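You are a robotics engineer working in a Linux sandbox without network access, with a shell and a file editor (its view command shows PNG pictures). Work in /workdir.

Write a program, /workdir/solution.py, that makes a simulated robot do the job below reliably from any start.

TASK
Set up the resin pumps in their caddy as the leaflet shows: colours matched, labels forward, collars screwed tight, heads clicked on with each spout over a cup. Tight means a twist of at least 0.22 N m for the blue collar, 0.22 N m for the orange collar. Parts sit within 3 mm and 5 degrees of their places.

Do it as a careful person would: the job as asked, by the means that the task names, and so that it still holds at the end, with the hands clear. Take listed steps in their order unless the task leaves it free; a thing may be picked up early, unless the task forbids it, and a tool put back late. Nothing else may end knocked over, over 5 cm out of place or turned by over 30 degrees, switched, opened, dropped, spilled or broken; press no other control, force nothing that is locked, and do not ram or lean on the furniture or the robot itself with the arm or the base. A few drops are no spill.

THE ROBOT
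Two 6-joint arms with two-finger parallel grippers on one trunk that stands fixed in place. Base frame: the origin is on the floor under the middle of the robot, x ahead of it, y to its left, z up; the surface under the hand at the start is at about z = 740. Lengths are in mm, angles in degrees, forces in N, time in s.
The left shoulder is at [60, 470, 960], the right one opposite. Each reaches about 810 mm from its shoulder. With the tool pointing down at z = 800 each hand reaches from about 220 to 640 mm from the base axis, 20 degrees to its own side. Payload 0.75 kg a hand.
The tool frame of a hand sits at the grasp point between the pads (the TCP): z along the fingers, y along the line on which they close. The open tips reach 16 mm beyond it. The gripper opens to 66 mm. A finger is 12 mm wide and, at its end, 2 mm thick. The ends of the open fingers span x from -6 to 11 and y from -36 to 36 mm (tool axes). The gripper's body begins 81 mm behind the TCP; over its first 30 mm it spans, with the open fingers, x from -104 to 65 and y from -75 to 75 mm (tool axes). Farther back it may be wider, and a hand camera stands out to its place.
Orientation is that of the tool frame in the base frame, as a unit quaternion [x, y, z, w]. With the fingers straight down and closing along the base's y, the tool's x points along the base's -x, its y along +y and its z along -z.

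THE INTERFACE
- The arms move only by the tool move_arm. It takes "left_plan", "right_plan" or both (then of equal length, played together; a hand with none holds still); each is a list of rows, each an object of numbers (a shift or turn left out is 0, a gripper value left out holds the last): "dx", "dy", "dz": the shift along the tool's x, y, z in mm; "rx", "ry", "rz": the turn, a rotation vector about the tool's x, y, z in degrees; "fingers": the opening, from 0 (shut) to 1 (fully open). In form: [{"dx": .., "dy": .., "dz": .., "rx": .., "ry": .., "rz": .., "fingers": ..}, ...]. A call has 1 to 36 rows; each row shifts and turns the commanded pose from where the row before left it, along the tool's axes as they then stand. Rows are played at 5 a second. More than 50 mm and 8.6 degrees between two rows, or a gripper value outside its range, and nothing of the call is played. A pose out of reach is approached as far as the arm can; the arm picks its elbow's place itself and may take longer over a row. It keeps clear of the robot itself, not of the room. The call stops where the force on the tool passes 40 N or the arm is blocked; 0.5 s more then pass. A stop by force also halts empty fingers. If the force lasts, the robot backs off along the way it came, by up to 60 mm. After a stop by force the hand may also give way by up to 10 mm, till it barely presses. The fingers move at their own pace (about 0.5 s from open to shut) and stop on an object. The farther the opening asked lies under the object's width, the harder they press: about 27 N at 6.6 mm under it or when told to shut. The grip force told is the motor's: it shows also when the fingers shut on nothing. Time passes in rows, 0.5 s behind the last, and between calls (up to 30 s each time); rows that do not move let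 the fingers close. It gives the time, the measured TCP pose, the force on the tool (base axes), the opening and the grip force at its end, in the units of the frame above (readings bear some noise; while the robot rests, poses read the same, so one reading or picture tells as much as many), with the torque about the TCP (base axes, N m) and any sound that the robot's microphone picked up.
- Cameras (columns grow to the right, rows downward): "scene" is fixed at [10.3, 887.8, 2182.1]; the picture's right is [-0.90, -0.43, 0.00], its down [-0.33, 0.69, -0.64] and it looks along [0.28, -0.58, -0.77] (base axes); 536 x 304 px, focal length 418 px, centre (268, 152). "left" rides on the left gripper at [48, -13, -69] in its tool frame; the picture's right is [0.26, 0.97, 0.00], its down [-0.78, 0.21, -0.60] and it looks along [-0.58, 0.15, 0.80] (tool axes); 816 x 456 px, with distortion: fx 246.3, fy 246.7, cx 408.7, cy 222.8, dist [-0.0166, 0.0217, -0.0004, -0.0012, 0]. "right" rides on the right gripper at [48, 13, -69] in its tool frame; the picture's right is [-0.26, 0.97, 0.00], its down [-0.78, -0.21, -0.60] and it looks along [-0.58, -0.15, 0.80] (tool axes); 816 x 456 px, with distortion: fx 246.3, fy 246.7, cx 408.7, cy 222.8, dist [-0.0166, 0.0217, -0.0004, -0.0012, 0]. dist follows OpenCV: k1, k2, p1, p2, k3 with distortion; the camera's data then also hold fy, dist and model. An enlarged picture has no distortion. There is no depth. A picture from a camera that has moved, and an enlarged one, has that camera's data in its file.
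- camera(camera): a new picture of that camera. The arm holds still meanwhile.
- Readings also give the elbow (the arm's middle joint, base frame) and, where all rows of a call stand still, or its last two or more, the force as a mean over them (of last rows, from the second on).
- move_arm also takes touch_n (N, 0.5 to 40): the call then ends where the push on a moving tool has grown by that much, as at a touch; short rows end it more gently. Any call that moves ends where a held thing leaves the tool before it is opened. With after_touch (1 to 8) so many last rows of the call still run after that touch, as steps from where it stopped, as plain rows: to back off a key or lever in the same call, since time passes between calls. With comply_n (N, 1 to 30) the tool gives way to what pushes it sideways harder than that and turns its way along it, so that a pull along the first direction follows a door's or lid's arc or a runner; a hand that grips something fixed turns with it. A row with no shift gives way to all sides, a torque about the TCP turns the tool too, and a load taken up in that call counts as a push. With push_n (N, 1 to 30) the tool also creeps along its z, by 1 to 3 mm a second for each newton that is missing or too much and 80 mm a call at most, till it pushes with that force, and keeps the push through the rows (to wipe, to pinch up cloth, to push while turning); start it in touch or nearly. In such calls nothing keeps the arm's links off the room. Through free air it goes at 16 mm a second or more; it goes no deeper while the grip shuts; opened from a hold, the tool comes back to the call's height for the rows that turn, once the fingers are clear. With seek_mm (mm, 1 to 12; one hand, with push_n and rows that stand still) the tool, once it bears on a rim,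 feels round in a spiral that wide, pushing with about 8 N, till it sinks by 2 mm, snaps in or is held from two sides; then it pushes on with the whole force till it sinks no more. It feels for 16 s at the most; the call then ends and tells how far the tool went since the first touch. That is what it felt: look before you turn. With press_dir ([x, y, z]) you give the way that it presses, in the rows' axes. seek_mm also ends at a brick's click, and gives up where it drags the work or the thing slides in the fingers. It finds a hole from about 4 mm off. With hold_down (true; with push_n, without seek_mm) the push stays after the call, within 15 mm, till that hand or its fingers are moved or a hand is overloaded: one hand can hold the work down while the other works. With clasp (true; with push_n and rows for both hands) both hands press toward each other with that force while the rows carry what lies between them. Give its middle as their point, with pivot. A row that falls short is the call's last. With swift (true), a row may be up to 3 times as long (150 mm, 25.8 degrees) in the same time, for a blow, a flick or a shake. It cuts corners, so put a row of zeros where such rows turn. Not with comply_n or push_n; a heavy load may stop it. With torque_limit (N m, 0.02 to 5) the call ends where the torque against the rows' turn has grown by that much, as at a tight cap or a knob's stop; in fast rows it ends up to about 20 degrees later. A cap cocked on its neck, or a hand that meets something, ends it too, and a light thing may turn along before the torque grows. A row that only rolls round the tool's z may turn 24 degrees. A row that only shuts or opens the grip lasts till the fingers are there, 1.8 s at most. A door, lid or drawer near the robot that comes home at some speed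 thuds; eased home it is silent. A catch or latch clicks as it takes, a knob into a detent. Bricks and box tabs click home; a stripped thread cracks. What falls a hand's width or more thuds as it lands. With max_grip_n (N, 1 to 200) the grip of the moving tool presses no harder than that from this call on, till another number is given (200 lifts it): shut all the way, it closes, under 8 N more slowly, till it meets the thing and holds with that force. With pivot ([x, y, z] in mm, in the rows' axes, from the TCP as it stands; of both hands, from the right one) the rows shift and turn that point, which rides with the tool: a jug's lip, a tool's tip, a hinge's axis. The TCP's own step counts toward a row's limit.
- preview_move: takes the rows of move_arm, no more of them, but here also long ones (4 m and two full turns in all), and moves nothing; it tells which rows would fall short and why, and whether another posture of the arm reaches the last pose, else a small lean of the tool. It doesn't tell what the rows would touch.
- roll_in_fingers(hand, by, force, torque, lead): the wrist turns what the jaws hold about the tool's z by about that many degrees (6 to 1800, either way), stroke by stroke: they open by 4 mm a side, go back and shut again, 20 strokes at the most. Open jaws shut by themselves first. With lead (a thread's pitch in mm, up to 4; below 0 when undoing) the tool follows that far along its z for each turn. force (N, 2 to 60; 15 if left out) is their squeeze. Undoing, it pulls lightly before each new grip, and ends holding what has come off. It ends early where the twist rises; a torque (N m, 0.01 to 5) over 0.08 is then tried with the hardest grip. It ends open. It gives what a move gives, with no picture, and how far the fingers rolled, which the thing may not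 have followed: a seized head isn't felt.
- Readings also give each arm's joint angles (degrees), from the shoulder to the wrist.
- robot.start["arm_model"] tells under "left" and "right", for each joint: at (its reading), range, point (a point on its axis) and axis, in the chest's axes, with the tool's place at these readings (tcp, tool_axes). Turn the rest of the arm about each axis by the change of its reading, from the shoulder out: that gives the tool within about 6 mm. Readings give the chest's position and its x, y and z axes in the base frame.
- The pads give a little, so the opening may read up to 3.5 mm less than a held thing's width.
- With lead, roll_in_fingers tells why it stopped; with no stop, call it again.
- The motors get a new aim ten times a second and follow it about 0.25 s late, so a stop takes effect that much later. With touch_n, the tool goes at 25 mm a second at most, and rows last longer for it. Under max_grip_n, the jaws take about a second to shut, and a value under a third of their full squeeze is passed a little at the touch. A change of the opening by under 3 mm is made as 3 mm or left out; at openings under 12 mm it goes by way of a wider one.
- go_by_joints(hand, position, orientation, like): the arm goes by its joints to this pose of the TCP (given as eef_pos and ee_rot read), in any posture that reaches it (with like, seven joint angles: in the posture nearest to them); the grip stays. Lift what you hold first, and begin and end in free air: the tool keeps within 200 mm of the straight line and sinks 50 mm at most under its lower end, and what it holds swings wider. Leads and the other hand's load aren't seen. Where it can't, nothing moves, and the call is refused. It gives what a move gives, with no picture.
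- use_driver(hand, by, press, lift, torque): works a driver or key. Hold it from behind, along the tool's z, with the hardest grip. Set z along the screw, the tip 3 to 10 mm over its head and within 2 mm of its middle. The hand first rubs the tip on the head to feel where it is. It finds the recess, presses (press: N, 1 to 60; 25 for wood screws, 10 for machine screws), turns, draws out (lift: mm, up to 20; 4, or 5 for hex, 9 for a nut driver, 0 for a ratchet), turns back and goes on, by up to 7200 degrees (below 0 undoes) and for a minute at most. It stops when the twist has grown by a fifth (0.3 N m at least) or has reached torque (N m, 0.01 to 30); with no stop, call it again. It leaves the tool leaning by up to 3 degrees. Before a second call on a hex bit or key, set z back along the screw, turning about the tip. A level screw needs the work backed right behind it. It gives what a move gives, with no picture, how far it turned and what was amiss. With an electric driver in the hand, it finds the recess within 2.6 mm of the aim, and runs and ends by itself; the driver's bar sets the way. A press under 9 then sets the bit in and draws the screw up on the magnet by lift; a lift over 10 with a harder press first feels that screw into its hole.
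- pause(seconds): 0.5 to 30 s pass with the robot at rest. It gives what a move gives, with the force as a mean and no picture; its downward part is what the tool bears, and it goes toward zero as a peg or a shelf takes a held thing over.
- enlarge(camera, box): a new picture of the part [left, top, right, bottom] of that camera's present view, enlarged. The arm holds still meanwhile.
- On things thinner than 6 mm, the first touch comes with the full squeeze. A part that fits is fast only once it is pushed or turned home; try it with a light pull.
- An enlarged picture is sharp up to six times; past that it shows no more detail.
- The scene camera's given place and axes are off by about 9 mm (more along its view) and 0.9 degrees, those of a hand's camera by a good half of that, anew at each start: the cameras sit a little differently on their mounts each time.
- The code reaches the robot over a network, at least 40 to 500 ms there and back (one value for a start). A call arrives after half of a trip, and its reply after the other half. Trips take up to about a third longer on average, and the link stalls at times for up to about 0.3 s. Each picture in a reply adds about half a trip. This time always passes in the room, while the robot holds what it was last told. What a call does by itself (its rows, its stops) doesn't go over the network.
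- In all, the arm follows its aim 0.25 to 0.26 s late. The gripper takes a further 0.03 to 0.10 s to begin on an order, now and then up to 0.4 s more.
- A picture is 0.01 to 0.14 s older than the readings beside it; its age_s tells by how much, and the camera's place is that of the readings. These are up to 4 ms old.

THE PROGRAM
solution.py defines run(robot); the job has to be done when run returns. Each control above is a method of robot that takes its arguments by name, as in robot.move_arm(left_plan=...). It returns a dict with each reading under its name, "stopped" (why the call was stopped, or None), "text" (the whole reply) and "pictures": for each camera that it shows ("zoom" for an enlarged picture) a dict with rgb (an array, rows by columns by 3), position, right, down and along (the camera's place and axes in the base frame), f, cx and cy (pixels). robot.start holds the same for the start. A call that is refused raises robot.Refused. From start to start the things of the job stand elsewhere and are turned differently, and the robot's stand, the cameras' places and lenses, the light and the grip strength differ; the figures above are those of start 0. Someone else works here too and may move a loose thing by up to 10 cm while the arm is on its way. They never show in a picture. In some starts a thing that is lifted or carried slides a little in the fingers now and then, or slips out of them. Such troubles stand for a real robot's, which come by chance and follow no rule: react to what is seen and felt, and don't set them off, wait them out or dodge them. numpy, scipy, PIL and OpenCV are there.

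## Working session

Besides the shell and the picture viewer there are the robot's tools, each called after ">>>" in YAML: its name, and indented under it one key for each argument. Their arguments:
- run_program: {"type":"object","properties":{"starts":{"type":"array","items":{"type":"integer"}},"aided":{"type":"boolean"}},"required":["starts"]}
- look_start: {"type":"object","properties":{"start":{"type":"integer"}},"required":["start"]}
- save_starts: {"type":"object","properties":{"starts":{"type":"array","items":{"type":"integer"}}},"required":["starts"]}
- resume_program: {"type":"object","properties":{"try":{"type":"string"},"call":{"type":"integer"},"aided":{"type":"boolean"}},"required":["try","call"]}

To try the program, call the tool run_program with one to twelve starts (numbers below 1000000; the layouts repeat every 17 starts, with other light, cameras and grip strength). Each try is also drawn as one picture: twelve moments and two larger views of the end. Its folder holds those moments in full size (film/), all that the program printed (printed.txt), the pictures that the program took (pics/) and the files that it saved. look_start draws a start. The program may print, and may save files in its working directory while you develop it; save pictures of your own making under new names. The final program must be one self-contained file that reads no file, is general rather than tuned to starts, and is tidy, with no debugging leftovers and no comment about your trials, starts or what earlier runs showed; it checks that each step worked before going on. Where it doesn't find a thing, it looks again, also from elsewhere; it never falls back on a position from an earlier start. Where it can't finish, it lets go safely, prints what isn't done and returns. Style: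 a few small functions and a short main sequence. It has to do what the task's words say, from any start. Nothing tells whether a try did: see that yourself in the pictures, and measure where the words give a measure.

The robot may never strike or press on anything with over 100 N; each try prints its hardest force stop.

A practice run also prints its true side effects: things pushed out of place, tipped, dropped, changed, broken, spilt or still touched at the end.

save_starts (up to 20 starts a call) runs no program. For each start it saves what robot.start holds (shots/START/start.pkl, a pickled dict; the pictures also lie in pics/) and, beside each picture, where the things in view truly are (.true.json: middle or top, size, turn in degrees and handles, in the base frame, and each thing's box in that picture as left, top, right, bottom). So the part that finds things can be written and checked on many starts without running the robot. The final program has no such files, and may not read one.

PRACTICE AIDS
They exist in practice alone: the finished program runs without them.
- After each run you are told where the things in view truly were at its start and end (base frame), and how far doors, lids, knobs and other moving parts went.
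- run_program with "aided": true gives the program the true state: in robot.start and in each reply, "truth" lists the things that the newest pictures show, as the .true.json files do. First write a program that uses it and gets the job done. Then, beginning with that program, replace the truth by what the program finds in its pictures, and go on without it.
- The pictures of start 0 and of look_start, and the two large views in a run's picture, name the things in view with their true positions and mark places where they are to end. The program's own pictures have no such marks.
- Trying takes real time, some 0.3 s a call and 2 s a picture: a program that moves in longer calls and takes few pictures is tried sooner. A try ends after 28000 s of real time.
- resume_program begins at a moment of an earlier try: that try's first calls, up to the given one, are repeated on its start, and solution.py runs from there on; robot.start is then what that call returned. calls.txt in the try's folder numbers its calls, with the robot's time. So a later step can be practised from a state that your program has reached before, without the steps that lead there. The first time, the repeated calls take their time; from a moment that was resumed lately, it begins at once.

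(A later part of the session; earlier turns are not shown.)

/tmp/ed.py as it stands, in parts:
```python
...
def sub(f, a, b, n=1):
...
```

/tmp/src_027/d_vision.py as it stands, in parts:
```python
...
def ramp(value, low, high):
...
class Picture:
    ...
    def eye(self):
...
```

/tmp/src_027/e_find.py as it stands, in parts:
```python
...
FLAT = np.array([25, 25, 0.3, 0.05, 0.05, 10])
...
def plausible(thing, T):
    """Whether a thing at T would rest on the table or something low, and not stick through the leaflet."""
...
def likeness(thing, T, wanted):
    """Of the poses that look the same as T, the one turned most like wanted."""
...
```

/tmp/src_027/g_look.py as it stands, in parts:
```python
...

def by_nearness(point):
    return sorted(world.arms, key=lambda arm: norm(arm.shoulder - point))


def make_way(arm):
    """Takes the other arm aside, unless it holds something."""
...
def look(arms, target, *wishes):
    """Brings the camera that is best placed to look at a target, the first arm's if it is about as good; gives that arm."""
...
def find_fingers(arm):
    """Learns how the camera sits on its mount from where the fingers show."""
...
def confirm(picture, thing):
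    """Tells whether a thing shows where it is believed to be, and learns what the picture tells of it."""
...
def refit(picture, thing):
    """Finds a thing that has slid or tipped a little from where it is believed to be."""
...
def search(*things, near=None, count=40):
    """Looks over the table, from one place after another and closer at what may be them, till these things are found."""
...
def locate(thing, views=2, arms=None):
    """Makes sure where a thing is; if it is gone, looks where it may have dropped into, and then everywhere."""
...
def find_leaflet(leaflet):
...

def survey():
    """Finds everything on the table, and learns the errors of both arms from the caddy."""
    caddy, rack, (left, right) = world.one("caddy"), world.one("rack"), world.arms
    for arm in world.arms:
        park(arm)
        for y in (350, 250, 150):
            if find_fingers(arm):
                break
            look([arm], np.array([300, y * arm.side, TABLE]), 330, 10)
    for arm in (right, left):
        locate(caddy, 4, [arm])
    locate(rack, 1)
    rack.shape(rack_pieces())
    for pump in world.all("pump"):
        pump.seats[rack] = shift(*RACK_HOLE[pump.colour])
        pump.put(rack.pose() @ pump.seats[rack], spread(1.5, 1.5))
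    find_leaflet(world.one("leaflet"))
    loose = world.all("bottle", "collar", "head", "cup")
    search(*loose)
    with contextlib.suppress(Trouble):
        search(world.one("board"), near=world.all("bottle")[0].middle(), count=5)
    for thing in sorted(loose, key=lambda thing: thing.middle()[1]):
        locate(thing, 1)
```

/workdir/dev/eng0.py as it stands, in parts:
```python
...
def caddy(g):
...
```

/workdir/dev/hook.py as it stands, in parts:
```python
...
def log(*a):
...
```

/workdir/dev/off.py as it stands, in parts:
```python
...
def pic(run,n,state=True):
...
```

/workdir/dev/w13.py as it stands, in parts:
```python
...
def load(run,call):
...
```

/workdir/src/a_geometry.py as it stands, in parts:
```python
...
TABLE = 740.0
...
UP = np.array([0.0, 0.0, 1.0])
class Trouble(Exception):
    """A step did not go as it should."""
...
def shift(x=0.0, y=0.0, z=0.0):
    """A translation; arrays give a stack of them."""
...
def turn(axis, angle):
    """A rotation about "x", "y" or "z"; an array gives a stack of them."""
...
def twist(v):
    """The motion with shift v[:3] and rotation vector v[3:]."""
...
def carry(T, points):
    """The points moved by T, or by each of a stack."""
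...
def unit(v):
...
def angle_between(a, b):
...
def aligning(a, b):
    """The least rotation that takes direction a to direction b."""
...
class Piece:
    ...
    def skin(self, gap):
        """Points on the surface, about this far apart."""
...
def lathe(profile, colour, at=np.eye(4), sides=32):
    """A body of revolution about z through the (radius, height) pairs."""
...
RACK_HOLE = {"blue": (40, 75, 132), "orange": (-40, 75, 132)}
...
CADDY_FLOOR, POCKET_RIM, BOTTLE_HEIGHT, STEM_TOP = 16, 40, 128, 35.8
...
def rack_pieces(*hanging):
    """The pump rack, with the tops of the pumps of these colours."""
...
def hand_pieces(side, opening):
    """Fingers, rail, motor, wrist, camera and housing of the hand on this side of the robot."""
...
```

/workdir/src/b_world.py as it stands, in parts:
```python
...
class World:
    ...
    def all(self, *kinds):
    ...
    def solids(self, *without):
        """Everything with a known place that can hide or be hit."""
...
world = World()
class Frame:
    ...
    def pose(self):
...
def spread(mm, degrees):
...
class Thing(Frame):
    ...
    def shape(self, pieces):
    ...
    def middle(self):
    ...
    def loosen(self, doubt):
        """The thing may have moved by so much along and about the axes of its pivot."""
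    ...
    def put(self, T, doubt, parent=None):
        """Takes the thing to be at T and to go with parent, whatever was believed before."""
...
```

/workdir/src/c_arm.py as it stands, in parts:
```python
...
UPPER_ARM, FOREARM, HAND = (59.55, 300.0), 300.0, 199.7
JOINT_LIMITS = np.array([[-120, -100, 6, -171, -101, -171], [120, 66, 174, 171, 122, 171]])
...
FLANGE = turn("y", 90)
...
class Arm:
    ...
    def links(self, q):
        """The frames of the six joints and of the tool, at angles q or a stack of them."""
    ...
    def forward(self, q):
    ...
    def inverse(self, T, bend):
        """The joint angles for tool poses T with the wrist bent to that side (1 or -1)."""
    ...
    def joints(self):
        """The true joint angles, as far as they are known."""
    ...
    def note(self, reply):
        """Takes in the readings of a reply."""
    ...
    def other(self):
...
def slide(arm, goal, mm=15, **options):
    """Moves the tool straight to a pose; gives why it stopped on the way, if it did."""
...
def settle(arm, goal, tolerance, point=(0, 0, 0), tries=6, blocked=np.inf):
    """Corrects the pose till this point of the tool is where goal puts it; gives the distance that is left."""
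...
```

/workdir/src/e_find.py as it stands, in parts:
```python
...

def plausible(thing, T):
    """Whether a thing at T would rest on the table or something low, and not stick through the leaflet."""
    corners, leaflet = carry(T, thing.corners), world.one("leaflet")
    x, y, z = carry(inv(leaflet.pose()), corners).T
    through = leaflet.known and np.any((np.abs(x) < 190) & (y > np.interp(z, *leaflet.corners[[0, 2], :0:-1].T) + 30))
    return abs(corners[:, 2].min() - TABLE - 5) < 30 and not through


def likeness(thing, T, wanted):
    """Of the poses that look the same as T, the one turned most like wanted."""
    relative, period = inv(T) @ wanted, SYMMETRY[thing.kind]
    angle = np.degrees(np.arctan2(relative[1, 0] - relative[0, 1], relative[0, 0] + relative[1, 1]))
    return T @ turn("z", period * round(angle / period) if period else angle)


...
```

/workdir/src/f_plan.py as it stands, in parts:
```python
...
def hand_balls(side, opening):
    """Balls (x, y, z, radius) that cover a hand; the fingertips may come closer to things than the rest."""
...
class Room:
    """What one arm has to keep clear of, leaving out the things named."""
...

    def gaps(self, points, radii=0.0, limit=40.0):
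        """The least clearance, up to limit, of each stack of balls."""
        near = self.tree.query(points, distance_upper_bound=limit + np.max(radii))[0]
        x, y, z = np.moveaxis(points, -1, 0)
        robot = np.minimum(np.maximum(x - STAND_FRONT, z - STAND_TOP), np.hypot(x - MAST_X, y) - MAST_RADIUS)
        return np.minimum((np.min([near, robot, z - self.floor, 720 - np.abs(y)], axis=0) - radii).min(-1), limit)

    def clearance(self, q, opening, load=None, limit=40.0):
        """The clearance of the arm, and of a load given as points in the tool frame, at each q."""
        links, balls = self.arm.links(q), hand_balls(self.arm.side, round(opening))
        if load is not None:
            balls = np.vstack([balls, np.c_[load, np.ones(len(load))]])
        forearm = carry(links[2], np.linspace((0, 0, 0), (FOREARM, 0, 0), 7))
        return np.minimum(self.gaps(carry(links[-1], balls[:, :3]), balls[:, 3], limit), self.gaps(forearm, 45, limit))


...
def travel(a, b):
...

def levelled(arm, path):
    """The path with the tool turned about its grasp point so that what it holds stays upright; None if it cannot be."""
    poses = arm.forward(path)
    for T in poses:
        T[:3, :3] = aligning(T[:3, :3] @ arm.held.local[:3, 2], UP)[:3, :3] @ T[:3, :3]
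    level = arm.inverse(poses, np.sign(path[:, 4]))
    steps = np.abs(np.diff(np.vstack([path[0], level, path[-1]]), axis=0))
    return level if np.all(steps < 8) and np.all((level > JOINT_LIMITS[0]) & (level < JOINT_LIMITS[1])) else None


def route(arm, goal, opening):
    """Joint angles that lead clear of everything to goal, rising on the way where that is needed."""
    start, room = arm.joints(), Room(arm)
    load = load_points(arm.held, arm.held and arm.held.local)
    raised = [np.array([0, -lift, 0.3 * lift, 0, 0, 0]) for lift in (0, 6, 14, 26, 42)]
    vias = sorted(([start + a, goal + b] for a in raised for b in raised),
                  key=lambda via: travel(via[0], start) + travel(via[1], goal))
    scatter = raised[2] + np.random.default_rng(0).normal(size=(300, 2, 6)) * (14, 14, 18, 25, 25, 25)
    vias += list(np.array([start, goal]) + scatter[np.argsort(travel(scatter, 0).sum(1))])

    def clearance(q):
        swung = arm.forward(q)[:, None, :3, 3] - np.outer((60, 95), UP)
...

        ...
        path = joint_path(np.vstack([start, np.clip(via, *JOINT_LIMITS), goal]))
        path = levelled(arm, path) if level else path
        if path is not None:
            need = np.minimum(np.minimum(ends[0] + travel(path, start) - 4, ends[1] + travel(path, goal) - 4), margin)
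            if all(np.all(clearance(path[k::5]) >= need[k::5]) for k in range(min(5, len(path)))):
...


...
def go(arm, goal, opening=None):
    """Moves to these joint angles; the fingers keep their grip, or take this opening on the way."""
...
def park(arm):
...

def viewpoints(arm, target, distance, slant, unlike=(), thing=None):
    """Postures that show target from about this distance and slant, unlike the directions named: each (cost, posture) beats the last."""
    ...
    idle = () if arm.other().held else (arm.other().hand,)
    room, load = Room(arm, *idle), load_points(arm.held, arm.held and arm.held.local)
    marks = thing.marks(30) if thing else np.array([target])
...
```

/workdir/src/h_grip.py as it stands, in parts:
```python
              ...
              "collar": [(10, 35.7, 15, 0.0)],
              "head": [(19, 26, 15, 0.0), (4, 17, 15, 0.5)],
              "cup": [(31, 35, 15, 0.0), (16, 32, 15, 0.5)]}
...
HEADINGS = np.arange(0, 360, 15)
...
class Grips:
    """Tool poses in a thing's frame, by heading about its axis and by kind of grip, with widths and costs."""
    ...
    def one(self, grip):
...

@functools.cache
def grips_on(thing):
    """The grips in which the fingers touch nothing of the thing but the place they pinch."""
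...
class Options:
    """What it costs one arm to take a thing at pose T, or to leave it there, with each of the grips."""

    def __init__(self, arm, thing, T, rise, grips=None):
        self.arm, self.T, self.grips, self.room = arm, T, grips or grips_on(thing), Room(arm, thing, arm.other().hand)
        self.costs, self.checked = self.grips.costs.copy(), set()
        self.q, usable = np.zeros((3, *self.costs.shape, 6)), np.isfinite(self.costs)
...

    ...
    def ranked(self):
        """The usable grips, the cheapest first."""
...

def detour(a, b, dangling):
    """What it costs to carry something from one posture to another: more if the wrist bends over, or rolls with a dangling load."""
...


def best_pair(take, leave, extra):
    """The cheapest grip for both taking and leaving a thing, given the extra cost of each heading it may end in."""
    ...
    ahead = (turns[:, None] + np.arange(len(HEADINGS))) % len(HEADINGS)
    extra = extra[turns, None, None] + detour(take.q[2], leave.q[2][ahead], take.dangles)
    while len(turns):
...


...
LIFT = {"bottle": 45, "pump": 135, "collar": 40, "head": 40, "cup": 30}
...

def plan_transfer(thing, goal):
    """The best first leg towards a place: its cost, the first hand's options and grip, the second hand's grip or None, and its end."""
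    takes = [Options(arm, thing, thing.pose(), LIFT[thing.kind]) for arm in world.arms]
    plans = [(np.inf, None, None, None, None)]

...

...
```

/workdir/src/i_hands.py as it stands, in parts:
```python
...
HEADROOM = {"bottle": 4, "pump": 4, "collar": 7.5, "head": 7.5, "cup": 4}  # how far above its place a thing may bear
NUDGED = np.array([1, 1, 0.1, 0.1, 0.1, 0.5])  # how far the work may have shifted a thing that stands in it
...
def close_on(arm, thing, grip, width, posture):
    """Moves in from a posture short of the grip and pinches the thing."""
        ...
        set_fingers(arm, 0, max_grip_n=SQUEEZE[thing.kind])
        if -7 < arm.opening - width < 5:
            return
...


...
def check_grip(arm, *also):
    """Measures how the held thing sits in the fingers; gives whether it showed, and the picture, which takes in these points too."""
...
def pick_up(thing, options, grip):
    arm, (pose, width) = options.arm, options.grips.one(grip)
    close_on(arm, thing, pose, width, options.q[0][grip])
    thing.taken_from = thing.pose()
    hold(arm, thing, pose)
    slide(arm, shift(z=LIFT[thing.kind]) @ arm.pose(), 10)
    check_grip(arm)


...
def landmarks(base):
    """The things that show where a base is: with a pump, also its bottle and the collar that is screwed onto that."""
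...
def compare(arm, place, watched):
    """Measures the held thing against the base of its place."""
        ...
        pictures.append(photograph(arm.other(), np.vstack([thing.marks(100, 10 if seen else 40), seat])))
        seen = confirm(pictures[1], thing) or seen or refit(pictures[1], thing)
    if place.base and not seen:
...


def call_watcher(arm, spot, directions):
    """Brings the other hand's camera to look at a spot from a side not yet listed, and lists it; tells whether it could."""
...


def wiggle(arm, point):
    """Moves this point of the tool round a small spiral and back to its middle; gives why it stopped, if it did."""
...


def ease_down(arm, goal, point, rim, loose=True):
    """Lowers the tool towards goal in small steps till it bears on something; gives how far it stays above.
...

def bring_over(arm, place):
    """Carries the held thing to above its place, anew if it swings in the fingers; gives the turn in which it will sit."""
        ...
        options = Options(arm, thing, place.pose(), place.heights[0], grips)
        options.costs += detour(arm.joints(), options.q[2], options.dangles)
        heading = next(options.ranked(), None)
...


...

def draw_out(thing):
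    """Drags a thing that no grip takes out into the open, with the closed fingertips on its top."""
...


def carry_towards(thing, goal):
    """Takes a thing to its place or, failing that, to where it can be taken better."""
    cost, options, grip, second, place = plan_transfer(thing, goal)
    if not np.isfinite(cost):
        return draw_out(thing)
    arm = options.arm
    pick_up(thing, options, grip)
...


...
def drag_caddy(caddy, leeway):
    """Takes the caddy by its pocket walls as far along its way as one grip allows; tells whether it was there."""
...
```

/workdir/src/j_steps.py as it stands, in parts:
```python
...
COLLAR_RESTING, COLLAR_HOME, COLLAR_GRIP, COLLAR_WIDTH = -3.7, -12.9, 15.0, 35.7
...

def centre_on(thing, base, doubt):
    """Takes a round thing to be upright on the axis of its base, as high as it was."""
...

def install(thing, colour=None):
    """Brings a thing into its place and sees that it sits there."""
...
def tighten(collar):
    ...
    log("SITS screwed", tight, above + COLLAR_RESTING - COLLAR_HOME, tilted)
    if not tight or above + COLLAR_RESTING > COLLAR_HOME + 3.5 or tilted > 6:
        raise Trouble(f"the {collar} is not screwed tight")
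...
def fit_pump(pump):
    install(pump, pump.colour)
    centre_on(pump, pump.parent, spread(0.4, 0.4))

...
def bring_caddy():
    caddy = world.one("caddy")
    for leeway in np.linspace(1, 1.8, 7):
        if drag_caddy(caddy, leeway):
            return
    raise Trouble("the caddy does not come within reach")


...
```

```bash
cd /workdir; W=120 dev/lg 028_start40 548 610 | grep -v "PIC\|fine\|>> " | sed 's/ yaw.*//; s/orange //; s/seen //' | awk '!/^\[[0-9]+\] right [345] / || NR%3==0' | cut -c1-100 | head -70; W=140 dev/lg 028_start39 62 70 | grep -v PIC; grep -n "def aligning" -A8 src/a_geometry.py
```

```text
[548] blue head q 0.90 0.87 chi 2 [2.6 -1.6 -0.6] tilt 1/0
[548] SITS spout -1.3316663210533377
[549] right 13 [517.9, -483.9, 824.7] F [-9.0, 1.1, 1.6] w 65.7 
[550] head q 0.86 1.00 chi 33 [-1.7 -3.2 -0.6] tilt 17/19
[550] SITS head [418.7 -160.2 17. 117.1]
[550] << plan 3.1 right w26.0 h45 lean-20 at[0. 0. 19.] None [272.2 -104.3 908.8] cpu 1.6
[551] right 16 [507.9, -455.0, 804.7] F [-8.2, 1.9, 3.4] w 45.8 
[552] head q 0.91 0.96 chi 15 [-1.9 -3.3 -0.8] tilt 17/19
[553] right 5 [515.7, -446.1, 785.8] F [-7.8, 1.2, 3.4] w 45.8 
[554] head q 0.89 0.88 chi 2 [-1.9 -3.3 -0.9] tilt 17/19
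[556] right 2 {'max_grip_n': 200} [524.6, -434.3, 766.7] F [-4.4, 0.8, 3.8] w 23.1 
[557] right 8 [524.0, -432.4, 804.3] F [5.8, -1.1, -5.7] w 23.1 
[558] head q 0.91 0.51 chi 2 [-1.3 -4.8 0.5] tilt 17/26
[559] right 36 [285.7, -133.0, 1009.2] F [-0.2, 0.1, -5.4] w 23.1 
[560] right 8 [273.8, -101.7, 950.6] F [-4.7, -8.1, -1.6] w 23.1 
[561] head q 0.87 0.44 chi 1 [0.2 -0.6 2. ] tilt 2/19
[562] left 20 [233.3, 21.2, 932.9] F [0.2, -0.8, 4.6] w 66.0 
[563] head q 0.87 0.44 chi 0 [0.6 -1.1 2.3] tilt 3/19
[564] bottle q 0.97 0.35 chi 1 [2. -0.9 0.3] tilt 0/0
[564] bottle q 0.97 0.14 chi 3 [2.3 -0.3 0.3] tilt 0/0
[564] pump q 0.93 0.22 chi 6 [2.6 -0.3 0.8] tilt 0/0
[564] collar q 0.87 0.78 chi 5 [2.4 -0.4 1. ] tilt 0/0
[565] right 4 [272.8, -99.5, 958.2] F [5.0, 11.1, 0.4] w 23.1 
[566] head q 0.85 0.44 chi 0 [-0.2 -1.1 1.9] tilt 0/20
[567] bottle q 0.99 0.37 chi 1 [2.3 -0.3 0.3] tilt 0/0
[567] collar q 0.78 0.22 chi 5 [2.5 -0.2 1. ] tilt 0/0
[567] bottle q 0.97 0.14 chi 2 [2.4 -0.3 0.3] tilt 0/0
[567] pump q 0.93 0.22 chi 3 [2.5 -0. 0.8] tilt 0/0
[567] collar q 0.87 0.77 chi 1 [2.6 -0.2 1. ] tilt 0/0
[569] head q 0.85 0.42 chi 0 [0.1 -1. 2.4] tilt 0/20
[570] bottle q 0.98 0.39 chi 0 [2.4 -0.3 0.3] tilt 0/0
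[570] collar q 0.82 0.24 chi 5 [2.6 -0.3 0.9] tilt 0/0
[570] bottle q 0.96 0.14 chi 3 [2.4 -0.3 0.3] tilt 0/0
[570] pump q 0.93 0.22 chi 5 [2.6 -0.1 0.8] tilt 0/0
[570] collar q 0.86 0.77 chi 0 [2.7 -0.3 0.9] tilt 0/0
[572] right 3 [271.5, -98.7, 943.3] F [0.8, 0.3, 1.9] w 23.1 
[575] right 3 [271.8, -97.6, 940.6] F [-0.5, -3.6, 8.4] w 23.1 
[576] right 33 [271.7, -97.4, 940.6] F [0.0, 0.6, 12.0] w 23.1 
[578] right 4 [272.0, -97.3, 940.7] F [-0.6, 0.2, 6.1] w 23.0 
[578] << ease_down 15.0
[580] left 33 [303.7, -20.6, 942.7] F [1.8, -2.3, 1.6] w 66.0 
[581] head q 0.87 0.42 chi 0 [0.1 -0.9 2. ] tilt 1/19
[582] bottle q 0.99 0.39 chi 2 [2.5 -0.4 0.2] tilt 0/0
[582] collar q 0.98 0.27 chi 7 [2.8 -0.8 0.8] tilt 0/0
[582] bottle q 0.96 0.08 chi 1 [2.9 -0.8 0.2] tilt 0/0
[582] pump q 0.69 0.22 chi 1 [3. -0.5 0.6] tilt 0/0
[582] collar q 0.91 0.70 chi 3 [3.2 -0.5 0.7] tilt 0/0
[585] head q 0.87 0.43 chi 0 [0.1 -1. 3. ] tilt 0/19
[586] bottle q 1.00 0.37 chi 1 [3. -0.5 0.1] tilt 0/0
[586] collar q 0.78 0.21 chi 4 [3.3 -0.5 0.7] tilt 0/0
[586] bottle q 0.95 0.08 chi 1 [3. -0.5 0.1] tilt 0/0
[586] pump q 0.84 0.19 chi 4 [3.1 -0.3 0.6] tilt 0/0
[586] collar q 0.93 0.71 chi 2 [3.2 -0.4 0.7] tilt 0/0
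[587] right 3 [272.5, -98.8, 944.8] F [-4.3, -9.3, -0.7] w 22.9 
[590] right 3 [272.2, -98.5, 940.4] F [-4.9, -8.1, 2.4] w 22.9 
[592] right 32 [274.7, -97.8, 940.8] F [-0.7, 2.1, 10.3] w 22.9 
[593] right 3 [274.5, -97.5, 940.8] F [-4.0, -5.5, 11.9] w 22.9 
[594] << ease_down 15.5
[595] right 4 [273.3, -98.2, 946.0] F [1.4, 4.1, -2.2] w 22.8 
[596] head q 0.88 0.41 chi 0 [0.2 -1.3 2.7] tilt 1/18
[596] bottle q 0.99 0.39 chi 4 [2.1 -0.6 0.1] tilt 0/0
[596] collar q 0.81 0.24 chi 5 [2.4 -0.5 0.7] tilt 0/0
[597] head q 0.88 0.42 chi 0 [0.1 -1.3 2.4] tilt 1/18
[597] bottle q 0.99 0.38 chi 1 [2.2 -0.6 0.1] tilt 0/0
[597] collar q 0.84 0.24 chi 4 [2.5 -0.5 0.7] tilt 0/0
[600] right 3 [272.5, -98.1, 940.2] F [-5.0, -9.4, 2.2] w 22.8 
[602] right 33 [276.1, -96.1, 939.7] F [-1.2, -1.3, 4.7] w 22.4 
[603] right 3 [274.5, -96.5, 939.2] F [-3.2, -7.8, 7.7] w 22.2 
[604] << ease_down 14.1
[605] right 4 [273.4, -97.8, 944.1] F [-0.1, -0.6, -4.9] w 22.1 
[62] left 7 [470.2, 245.8, 944.0] F [11.1, -5.9, 0.3] w 66.1 
[63] bottle q 0.96 seen 1.00 chi 6 [-1.2 -0.5 1. ] tilt 0/0 yaw -28/-117
[63] >> bring_caddy
[63] >> drag_caddy caddy 1.0
[63] >> locate caddy 1 
[64] left 15 [269.0, 479.3, 998.4] F [6.4, -2.1, 1.4] w 66.1 
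[65] right 13 [483.9, -155.4, 928.4] F [-8.7, -4.3, -0.1] w 66.1 
[66] caddy q 0.88 seen 0.92 chi 1 [-2.8 -1.9 0.2] tilt 0/0 yaw -90/-90
[67] right 11 [531.5, -90.6, 823.8] F [-9.9, -9.2, 2.0] w 66.1 
[68] right 3 [533.2, -87.9, 823.1] F [-9.8, -9.8, 0.9] w 66.1 
[70] !! drag_caddy the caddy is not where it was
[70] !! bring_caddy the caddy is not where it was
[70] 
[70] >> recover
[70] >> bring_caddy
[70] >> drag_caddy caddy 1.0
[70] >> locate caddy 1 
81:def aligning(a, b):
82-    """The least rotation that takes direction a to direction b."""
83-    return twist(np.r_[0, 0, 0, unit(np.cross(a, b) + 1e-12) * angle_between(a, b)])
84-
85-
86-def blend(A, B, share):
87-    """The pose that lies this share of the straight way from A to B."""
88-    return A @ twist(untwist(inv(A) @ B) * share)
89-
```

```bash
cd /workdir/dev; python3 - <<'E'
from off import *
calls,_=pickle.load(open('/workdir/runs/028_start48/calls.pkl','rb'))
n=[int(l.split()[3]) for l in open('/workdir/runs/028_start48/log.txt') if l.startswith('[408 ') and 'PIC' in l][0]
p=pic('028_start48',n)
L,R=world.arms
for i in (400,405,409,412,415):
    r=calls[i][2]
    if 'left_eef_pos' not in r: continue
    for a in world.arms: a.note(r)
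    room=Room(L,*[t for t in world.things])
    q=L.joints();lk=L.links(q);b=hand_balls(1,66);P=carry(lk[-1],b[:,:3]);each=room.gaps(P[:,None],b[:,3:],100);k=each.argmin()
    print(i+1,'gap',room.clearance(q,66,limit=100).round(1),b[k],P[k],'in right tool',carry(inv(R.pose()),P[k]),r['left_force'],r['right_force'],r['left_eef_pos'])
E
```

```text
406 gap -6.6 [-26. -61. -45.   8.] [263.2 -26.8 987.9] in right tool [[-13.5 -75.2 -90.3]] [-1.5, 2.6, -3.4] [-0.1, -0.7, 8.0] [258.2, -56.1, 915.6]
410 gap -6.3 [-26. -61. -45.   8.] [263.4 -26.3 985. ] in right tool [[-13.5 -75.9 -90.1]] [-1.4, 3.8, -3.8] [1.0, -4.0, 9.0] [257.6, -55.7, 912.9]
413 gap -5.8 [-26. -61. -45.   8.] [263.3 -25.7 980.4] in right tool [[-12.7 -75.7 -90.7]] [-1.4, 2.1, -6.3] [0.3, -7.1, 10.3] [256.9, -54.4, 907.7]
416 gap -6.6 [-26. -61. -45.   8.] [262.2 -25.4 977.1] in right tool [[-13.5 -75.5 -90.6]] [-1.3, 4.7, -6.3] [0.3, -7.0, 9.1] [255.6, -53.7, 904.5]
```

```bash
cd /workdir; grep -n "aligning\|blend(" src/*.py | cut -c1-120; grep -n "^def angle_between" -A3 src/a_geometry.py; grep -n "^def twist" -A8 src/a_geometry.py; grep -n "^def unit" -A3 src/a_geometry.py; cd dev; python3 - <<'E'
from ed import *
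# upside-down bottles
between('e_find','def plausible(thing, T):','def likeness(','''def plausible(thing, T):
    """Whether a thing at T would rest on the table or something low, not on a bottle's neck, and not stick through the leaflet."""
    corners, leaflet = carry(T, thing.corners), world.one("leaflet")
    x, y, z = carry(inv(leaflet.pose()), corners).T
    through = leaflet.known and np.any((np.abs(x) < 190) & (y > np.interp(z, *leaflet.corners[[0, 2], :0:-1].T) + 30))
    return abs(corners[:, 2].min() - TABLE - 5) < 30 and not through and (thing.kind != "bottle" or T[2, 2] > -0.4)


''')
# grips
sub('h_grip','"head": [(19, 26, 15, 0.0), (4, 17, 15, 0.5)]','"head": [(19, 26, 15, 0.0), (2, 17, 15, 0.5)]')
sub('i_hands','if -7 < arm.opening - width < 5:','if -7 < arm.opening - width < 8:')
sub('i_hands','''    close_on(arm, thing, pose, width, options.q[0][grip])
    thing.taken_from''','''    try:
        close_on(arm, thing, pose, width, options.q[0][grip])
    except Trouble:
        options.grips.costs[:, options.grips.widths == width] += 1
        raise
    thing.taken_from''')
# room: padding and a descending hand
between('f_plan','@functools.cache\ndef hand_balls','    def gaps(','''PADDING = 8


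@functools.cache
def hand_balls(side, opening, padding):
    """Balls (x, y, z, radius) that cover a hand; the fingertips may come closer to things than the rest."""
    balls = []
    for piece in hand_pieces(side, opening):
        gap, radius = (7, -2) if piece.colour == "finger" else (3 * max(padding, 4), padding)
        balls += [(*point, radius) for point in piece.skin(gap)]
    return np.array(balls)


def arm_cloud(arm):
    """Points on the hand, forearm and upper arm."""
    links, limb = arm.links(arm.joints()), [(30, 0), (30, FOREARM + 30)]
    return np.vstack([carry(arm.pose(), arm.hand.cloud), carry(links[2], lathe(limb, "robot", FLANGE, 8).skin(20)),
                      carry(links[1], lathe(limb, "robot", np.eye(4), 8).skin(20))])


class Room:
    """What one arm has to keep clear of, leaving out the things named; the other arm may be about to descend."""

    def __init__(self, arm, *without, padding=PADDING, descent=0):
        self.arm, self.padding, other = arm, padding, arm.other()
        things = world.solids(arm.hand, arm.held, other.hand, *without)
        clouds = [carry(thing.pose(), thing.cloud) for thing in things] + [np.zeros((1, 3))]
        if other.hand not in without:
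            clouds += list(arm_cloud(other) - np.linspace((0, 0, 0), descent * UP, 1 + int(descent / 15))[:, None])
        self.tree = cKDTree(np.vstack(clouds), balanced_tree=False, compact_nodes=False)
        surveyed = all(thing.known for thing in world.all("rack", "bottle"))
        self.floor = TABLE if surveyed else TABLE + 165

''')
sub('f_plan','hand_balls(self.arm.side, round(opening))','hand_balls(self.arm.side, round(opening), self.padding)')
sub('f_plan','def viewpoints(arm, target, distance, slant, unlike=(), thing=None):','def viewpoints(arm, target, distance, slant, unlike=(), thing=None, descent=0):')
sub('f_plan','room, load = Room(arm, *idle), load_points','room, load = Room(arm, *idle, descent=descent), load_points')
sub('h_grip','''    def __init__(self, arm, thing, T, rise, grips=None):
        self.arm, self.T, self.grips, self.room = arm, T, grips or grips_on(thing), Room(arm, thing, arm.other().hand)
''','''    def __init__(self, arm, thing, T, rise, grips=None, padding=PADDING):
        self.arm, self.grips = arm, grips or grips_on(thing)
        self.room = Room(arm, thing, arm.other().hand, padding=padding)
''')
sub('h_grip','''def plan_transfer(thing, goal):''','''def plan_transfer(thing, goal, padding):''')
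sub('h_grip','Options(arm, thing, thing.pose(), LIFT[thing.kind]) for arm','Options(arm, thing, thing.pose(), LIFT[thing.kind], padding=padding) for arm')
sub('i_hands','''    cost, options, grip, second, place = plan_transfer(thing, goal)
    if not np.isfinite(cost):
        return draw_out(thing)
''','''    for padding in (PADDING, 1):
        cost, options, grip, second, place = plan_transfer(thing, goal, padding)
        if np.isfinite(cost):
            break
    else:
        return draw_out(thing)
''')
# a bottle that would swing
sub('a_geometry','''    """The least rotation that takes direction a to direction b."""
    return twist(np.r_[0, 0, 0, unit(np.cross(a, b) + 1e-12) * angle_between(a, b)])
''','''    """The least rotation that takes direction a to direction b, or a stack of them."""
    turns = unit(np.cross(a, b) + 1e-12) * angle_between(a, b)[..., None]
    T = np.zeros((*turns.shape[:-1], 4, 4)) + np.eye(4)
    T[..., :3, :3] = Rotation.from_rotvec(turns.reshape(-1, 3), degrees=True).as_matrix().reshape(*turns.shape, 3)
    return T
''')
between('f_plan','def levelled(arm, path):','def route(','''def levelled(arm, q, axis):
    """These postures with the tool turned about its grasp point so that an axis of it is upright; NaN where it cannot be."""
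    poses = arm.forward(q)
    poses[..., :3, :3] = aligning((poses[..., :3, :3] * axis[..., None, :]).sum(-1), UP)[..., :3, :3] @ poses[..., :3, :3]
    level = arm.inverse(poses, np.sign(q[..., 4]))
    return np.where((level > JOINT_LIMITS[0]) & (level < JOINT_LIMITS[1]), level, np.nan)


''')
sub('f_plan','''        path = levelled(arm, path) if level else path
        if path is not None:
''','''        path = levelled(arm, path, arm.held.local[:3, 2]) if level else path
        if np.all(np.abs(np.diff(np.vstack([start, path, goal]), axis=0)) < 8):
''')
between('h_grip','def detour(','def best_pair(','''def detour(options, a, b):
    """What it costs to carry the thing between postures: more if the wrist bends over, or if a bottle would swing."""
    a, b = np.broadcast_arrays(a, b)
    cost = np.nan_to_num(ramp(travel(a, b), 90, 270) + 2.5 * (a[..., 4] * b[..., 4] < 0))
    risky = options.dangles & (np.abs(a[..., 4] * b[..., 4]) > 0)
    if risky.any():
        between = np.linspace(a[risky], b[risky], 5)[1:-1]
        axes = np.broadcast_to(options.grips.poses[..., 2, :3], a[..., :3].shape)[risky]
        cost[risky] += 4 * ~np.all(np.abs(levelled(options.arm, between, axes) - between) < 60, axis=(0, 2))
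    return cost


''')
sub('h_grip','detour(take.q[2], leave.q[2][ahead], take.dangles)','detour(take, take.q[2], leave.q[2][ahead])')
sub('i_hands','detour(arm.joints(), options.q[2], options.dangles)','detour(options, arm.joints(), options.q[2])')
# setting down
sub('i_hands','seen = confirm(pictures[1], thing) or seen or refit(pictures[1], thing)','seen = confirm(pictures[1], thing) or refit(pictures[1], thing) or seen')
between('i_hands','def call_watcher(','def wiggle(','''def call_watcher(arm, place, directions):
    """Brings the other hand's camera to look at a place from a side not yet listed, and lists it; tells whether it could."""
    spot = place.pose()[:3, 3] + 20 * UP
    unlike = directions + [spot - arm.camera.pose()[:3, 3]]
    with contextlib.suppress(Trouble):
        watcher = look([arm.other()], spot, 160, 65, unlike, arm.held, place.heights[0])
        directions.append(spot - watcher.camera.pose()[:3, 3])
        landmarks(place.base)[0].loosen(NUDGED)
        return True


''')
between('i_hands','def bring_over(','def draw_out(','''def askew(thing, place):
    return angle_between(thing.pose()[:3, 2], place.pose()[:3, 2]) > 8


def bring_over(arm, place):
    """Carries the held thing to above its place; gives the turn in which it will sit."""
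    thing = arm.held
    grips = Grips(inv(thing.local)[None], [arm.width], place.extra[:, None])
    options = Options(arm, thing, place.pose(), place.heights[0], grips)
    options.costs += detour(options, arm.joints(), options.q[2])
    heading = next(options.ranked(), None)
    if heading is None:
        raise Trouble(f"the {thing} cannot be set down as it is held")
    make_way(arm)
    go(arm, options.q[2][heading])
    check_grip(arm)
    return turn("z", HEADINGS[heading[0]])


def lower(arm, place, heading, watched):
    """Lowers the held thing into its place, looking at both on the way; if it catches, lifts it again and gives False."""
    thing = arm.held
    for height in place.heights:
        compare(arm, place, watched)
        if askew(thing, place):
            return False
        goal = shift(z=height) @ place.pose() @ heading @ inv(thing.local)
        settle(arm, goal, 2.5, carry(thing.local, -height * UP), tries=2, blocked=8)
    compare(arm, place, watched)
    above = ease_down(arm, place.pose() @ heading @ inv(thing.local), thing.local[:3, 3], height - 10)
    if above < HEADROOM[thing.kind] or not place.base:
        return True
    slide(arm, shift(z=place.heights[0] - above) @ arm.pose(), 10)
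    return False


def set_down(arm, place):
    """Sets the held thing down in its place; starts anew, watched from another side, if it turns in the fingers or catches."""
    thing, directions = arm.held, []
    if place.base:
        thing.seats[place.base] = place.local
    for _ in range(4):
        heading = bring_over(arm, place)
        if not askew(thing, place) and lower(arm, place, heading, place.base and call_watcher(arm, place, directions)):
            thing.put(likeness(thing, place.pose() @ heading, thing.pose()), spread(2, 3), place.base)
            return make_way(arm)
    raise Trouble(f"the {thing} does not go into its place")


''')
# seated pump, screwed collar
between('j_steps','def centre_on(','def install(','''def centre_on(thing, base, doubt, height=None):
    """Takes a round thing to be upright on the axis of its base, at this height or as high as it was."""
    height = height or (inv(base.pose()) @ thing.pose())[2, 3]
    thing.put(likeness(thing, base.pose() @ shift(z=height), thing.pose()), doubt, base)


''')
sub('j_steps','centre_on(pump, pump.parent, spread(0.4, 0.4))','centre_on(pump, pump.parent, spread(0.4, 0.4), BOTTLE_HEIGHT)')
sub('j_steps','> COLLAR_HOME + 3.5 or','> COLLAR_HOME + 4.5 or')
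# taking stock after the caddy has been moved
between('g_look','def survey():',None,'''def find_rack():
    rack = world.one("rack")
    locate(rack, 1)
    rack.shape(rack_pieces())
    for pump in world.all("pump"):
        pump.seats[rack] = shift(*RACK_HOLE[pump.colour])
        pump.put(rack.pose() @ pump.seats[rack], spread(1.5, 1.5))


def check_loose_things():
    for thing in sorted(world.all(*LOOSE), key=lambda thing: thing.middle()[1]):
        locate(thing, 1)


def survey():
    """Finds everything on the table, and learns the errors of both arms from the caddy."""
    for arm in world.arms:
        park(arm)
        for y in (350, 250, 150):
            if find_fingers(arm):
                break
            look([arm], np.array([300, y * arm.side, TABLE]), 330, 10)
    for arm in world.arms[::-1]:
        locate(world.one("caddy"), 4, [arm])
    find_rack()
    find_leaflet(world.one("leaflet"))
    search(*world.all(*LOOSE))
    with contextlib.suppress(Trouble):
        search(world.one("board"), near=world.all("bottle")[0].middle(), count=5)
    check_loose_things()


''')
sub('g_look','''

def by_nearness(''','''LOOSE = ("bottle", "collar", "head", "cup")


def by_nearness(''')
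sub('j_steps','''    for leeway in np.linspace(1, 1.8, 7):
        if drag_caddy(caddy, leeway):
            return
    raise Trouble("the caddy does not come within reach")
''','''    if not any(drag_caddy(caddy, leeway) for leeway in np.linspace(1, 1.8, 7)):
        raise Trouble("the caddy does not come within reach")
    world.one("rack").loosen(FLAT / 3)
    find_rack()
    check_loose_things()
''')
E
sed -n 1,8p ../src/g_look.py; grep -n "options.T\|\.T\b" ../src/h_grip.py ../src/i_hands.py | head
```

```text
src/a_geometry.py:81:def aligning(a, b):
src/a_geometry.py:86:def blend(A, B, share):
src/a_geometry.py:157:    return lathe(profile, colour, shift(*start) @ aligning(UP, way), 20)
src/d_vision.py:47:        view = Picture(self.arm, np.zeros((size, size)), norm(local) / pitch, (size / 2, size / 2), a
src/f_plan.py:94:        T[:3, :3] = aligning(T[:3, :3] @ arm.held.local[:3, 2], UP)[:3, :3] @ T[:3, :3]
77:def angle_between(a, b):
78-    return np.degrees(np.arccos(np.clip((unit(a) * unit(b)).sum(-1), -1, 1)))
79-
80-
49:def twist(v):
50-    """The motion with shift v[:3] and rotation vector v[3:]."""
51-    T = shift(*v[:3])
52-    T[:3, :3] = cv2.Rodrigues(np.radians(np.array(v[3:], float)))[0]
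53-    return T
54-
55-
56-def untwist(T):
57-    return np.r_[T[:3, 3], Rotation.from_matrix(T[:3, :3]).as_rotvec(degrees=True)]
73:def unit(v):
74-    return v / (norm(v, axis=-1, keepdims=True) + 1e-12)
75-
76-
# ---------------------------------------------------------------- looking

SEARCH_SPOTS = [(540, -70), (480, -330), (500, 160), (440, -480), (630, 200), (610, -400), (400, 280),
                (330, -80), (300, -320), (300, 150), (650, 50), (640, -200), (560, 380), (300, -520), (580, -560)]
LOOSE = ("bottle", "collar", "head", "cup")


def by_nearness(point):
../src/h_grip.py:20:    return max(-(points @ piece.planes[:, :3].T + piece.planes[:, 3]).max(1).min() for piece in pieces)
../src/h_grip.py:229:    poses, taker, back = shift(*spots.T) @ turns, giver.other(), shift(z=-BACK_OFF)
```

```bash
cd /workdir; ls; ls dev; wc -l src/*.py; cat build.sh; cat dev/off.py; cat dev/w7.py; cat dev/w15.py
```

```text
__pycache__
build.sh
dev
pics
runs
shots
solution.py
src
start0
v
base.py
cad.pkl
cal.py
ed.py
eng0.py
hook.py
kinfit.py
lay.py
ld.py
lg
ls_
m_fric.py
m_head.py
m_screw.py
m_sing.py
m_stair.py
m_survey.py
mkres
mont.py
off.py
s1.py
t1.py
t2.py
t3.py
t4.py
t5.py
t6.py
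t7.py
t8.py
t9.py
tips.pkl
u1.py
u2.py
u3.py
u4.py
u5.py
w1.py
w10.py
w11.py
w12.py
w13.py
w14.py
w15.py
w16.py
w17.py
w18.py
w19.py
w2.py
w20.py
w21.py
w22.py
w3.py
w4.py
w5.py
w6.py
w7.py
w8.py
w9.py
   246 src/a_geometry.py
   117 src/b_world.py
   257 src/c_arm.py
   269 src/d_vision.py
   242 src/e_find.py
   179 src/f_plan.py
   186 src/g_look.py
   243 src/h_grip.py
   367 src/i_hands.py
   209 src/j_steps.py
    50 src/z_main.py
  2365 total
#!/bin/bash
# ./build.sh            final program;  ./build.sh dev [main.py]  with hooks
cd /workdir
if [ -z "$1" ]; then cat src/*.py > solution.py
elif [ -n "$2" ]; then cat src/*.py $2 dev/hook.py > solution.py
else cat src/*.py dev/hook.py > solution.py; fi
python3 -m py_compile solution.py && wc -l solution.py
"""offline access to the program: from off import *"""
import glob,pickle,os,sys,time
for f in sorted(glob.glob('/workdir/src/*.py')): exec(compile(open(f).read(),f,'exec'))
sys.path.insert(0,'/workdir/dev')
from mont import mont
np.set_printoptions(precision=1,suppress=True,linewidth=200)
class Fake:
    Refused=KeyError
    def __init__(s,n=0): s.start=pickle.load(open(f'/workdir/shots/{n}/start.pkl','rb'))
furnish(Fake())
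def restore(d):
    for f,v in zip(world.frames,d['frames']):
        v=dict(v);p,h=v.pop('parent'),v.pop('held');f.__dict__.update(v)
        if isinstance(f,Arm): f.held=world.frames[h] if h else None;f.true_pose=None
        else: f.parent=world.frames[p] if p is not None else None
    world.covariance=d['P'].copy()
    for b in world.all('bottle'): b.shape(bottle_pieces(*label_of(b)))
def pic(run,n,state=True):
    d=pickle.load(open(glob.glob(f'/workdir/runs/{run}')[0]+f'/p{n:03d}.pkl','rb'))
    arm=[a for a in world.arms if a.name==d['arm']][0]
    if state: restore(d)
    else:
        for a in world.arms:
            v=[f for f in d['frames'] if f.get('name')==a.name][0];a.let_wander(norm(v['readings']-a.readings))
            for k in('readings','to_joints','leftover','opening','grey'): setattr(a,k,v[k])
            a.true_pose=None
    for a in world.arms: a.hand.shape(hand_pieces(a.side,a.opening))
    im=cv2.imdecode(d['jpg'],1);p=Picture(arm,logarithms(im[...,::-1])-arm.grey,d['f'],d['centre']);p.im=im;p.truth=d['truth'];p.n=n;return p
def draw(p,items=None,im=None,col=(0,255,0)):
    im=p.im.copy() if im is None else im
    for t,T in items or posed(world.solids()):
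        for u in visible_outline(p,t,T,posed(world.solids(t)))[1]: cv2.circle(im,(int(u[0]),int(u[1])),1,col,-1)
    cv2.putText(im,str(p.n),(5,25),0,.9,(0,0,255),2);return im
from off import *
run,call,kind,colour=sys.argv[1:5]
d=pickle.load(open(f'/workdir/runs/{run}/'+(call if call[0]=='p' else f's{int(call):03d}')+'.pkl','rb'));restore(d);world.one('rack').shape(rack_pieces())
for a in world.arms: a.hand.shape(hand_pieces(a.side,a.opening))
t=world.one(kind,colour) if kind not in('bottle','cup') else world.all(kind)[int(colour)]
print(t.pose()[:3,3],t.pose()[:3,2], 'in rack',carry(inv(world.one('rack').pose()),t.middle()),'rack',world.one('rack').pose()[:3,3],yaw_of(world.one('rack').pose()))
for arm in world.arms:
    o=Options(arm,t,t.pose(),LIFT[t.kind]); n=np.isfinite(o.costs).sum(); r=list(o.ranked())
    print(arm.name,'reachable',n,'clear',len(r))
    for g in r[:8]:
        T=t.pose()@o.grips.poses[g]; print('  ',round(o.costs[g],1),g,'tool z',T[:3,2].round(2),'gap',o.room.clearance(o.q[1][g],opening_for(o.grips.widths[g[1]])).round(1),o.q[1][g])
    o=Options(arm,t,t.pose(),LIFT[t.kind]); rows=[]
    for g in zip(*np.nonzero(np.isfinite(o.costs))):
        op=opening_for(o.grips.widths[g[1]]);gaps=o.room.clearance(o.q[:,g[0],g[1]],op)
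        L=arm.links(o.q[1][g]);b=hand_balls(arm.side,round(op));P=carry(L[-1],b[:,:3]);each=o.room.gaps(P[:,None],b[:,3:]);k=each.argmin()
        rows.append((gaps.min(),gaps,g,(t.pose()@o.grips.poses[g])[:3,2].round(2),b[k],P[k],o.costs[g]))
    for r in sorted(rows,key=lambda r:-r[0])[:12]: print(r[1],tuple(map(int,r[2])),*r[3:])
from off import *
run,call,idx=sys.argv[1:4]
d=pickle.load(open(f'/workdir/runs/{run}/'+(call if call[0]=='p' else f's{int(call):03d}')+'.pkl','rb'));restore(d);world.one('rack').shape(rack_pieces())
for a in world.arms: a.hand.shape(hand_pieces(a.side,a.opening))
log=lambda *a:0
t=world.all('bottle')[int(idx)]
print(t.pose()[:3,3],t.pose()[:3,2],t.labels)
for x in world.things: print(x, x.known and x.middle())
goal=place_for(t,None) if label_of(t) else None
takes=[Options(a,t,t.pose(),LIFT['bottle']) for a in world.arms]
print('takes',[len(list(o.ranked())) for o in takes])
if goal: print('goal',goal.pose()[:3,3],[len(list(o.ranked())) for o in goal.options])
for pl in [goal]*bool(goal)+list(rest_places(t,goal)):
    print(pl.pose()[:3,3],pl.extra.min().round(1),[len(list(o.ranked())) for o in pl.options],[best_pair(a,b,pl.extra) for a,b in zip(takes,pl.options)],[best_handover(a,b,pl.extra) for a,b in zip(takes,pl.options[::-1])])
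print(plan_transfer(t,goal))
```

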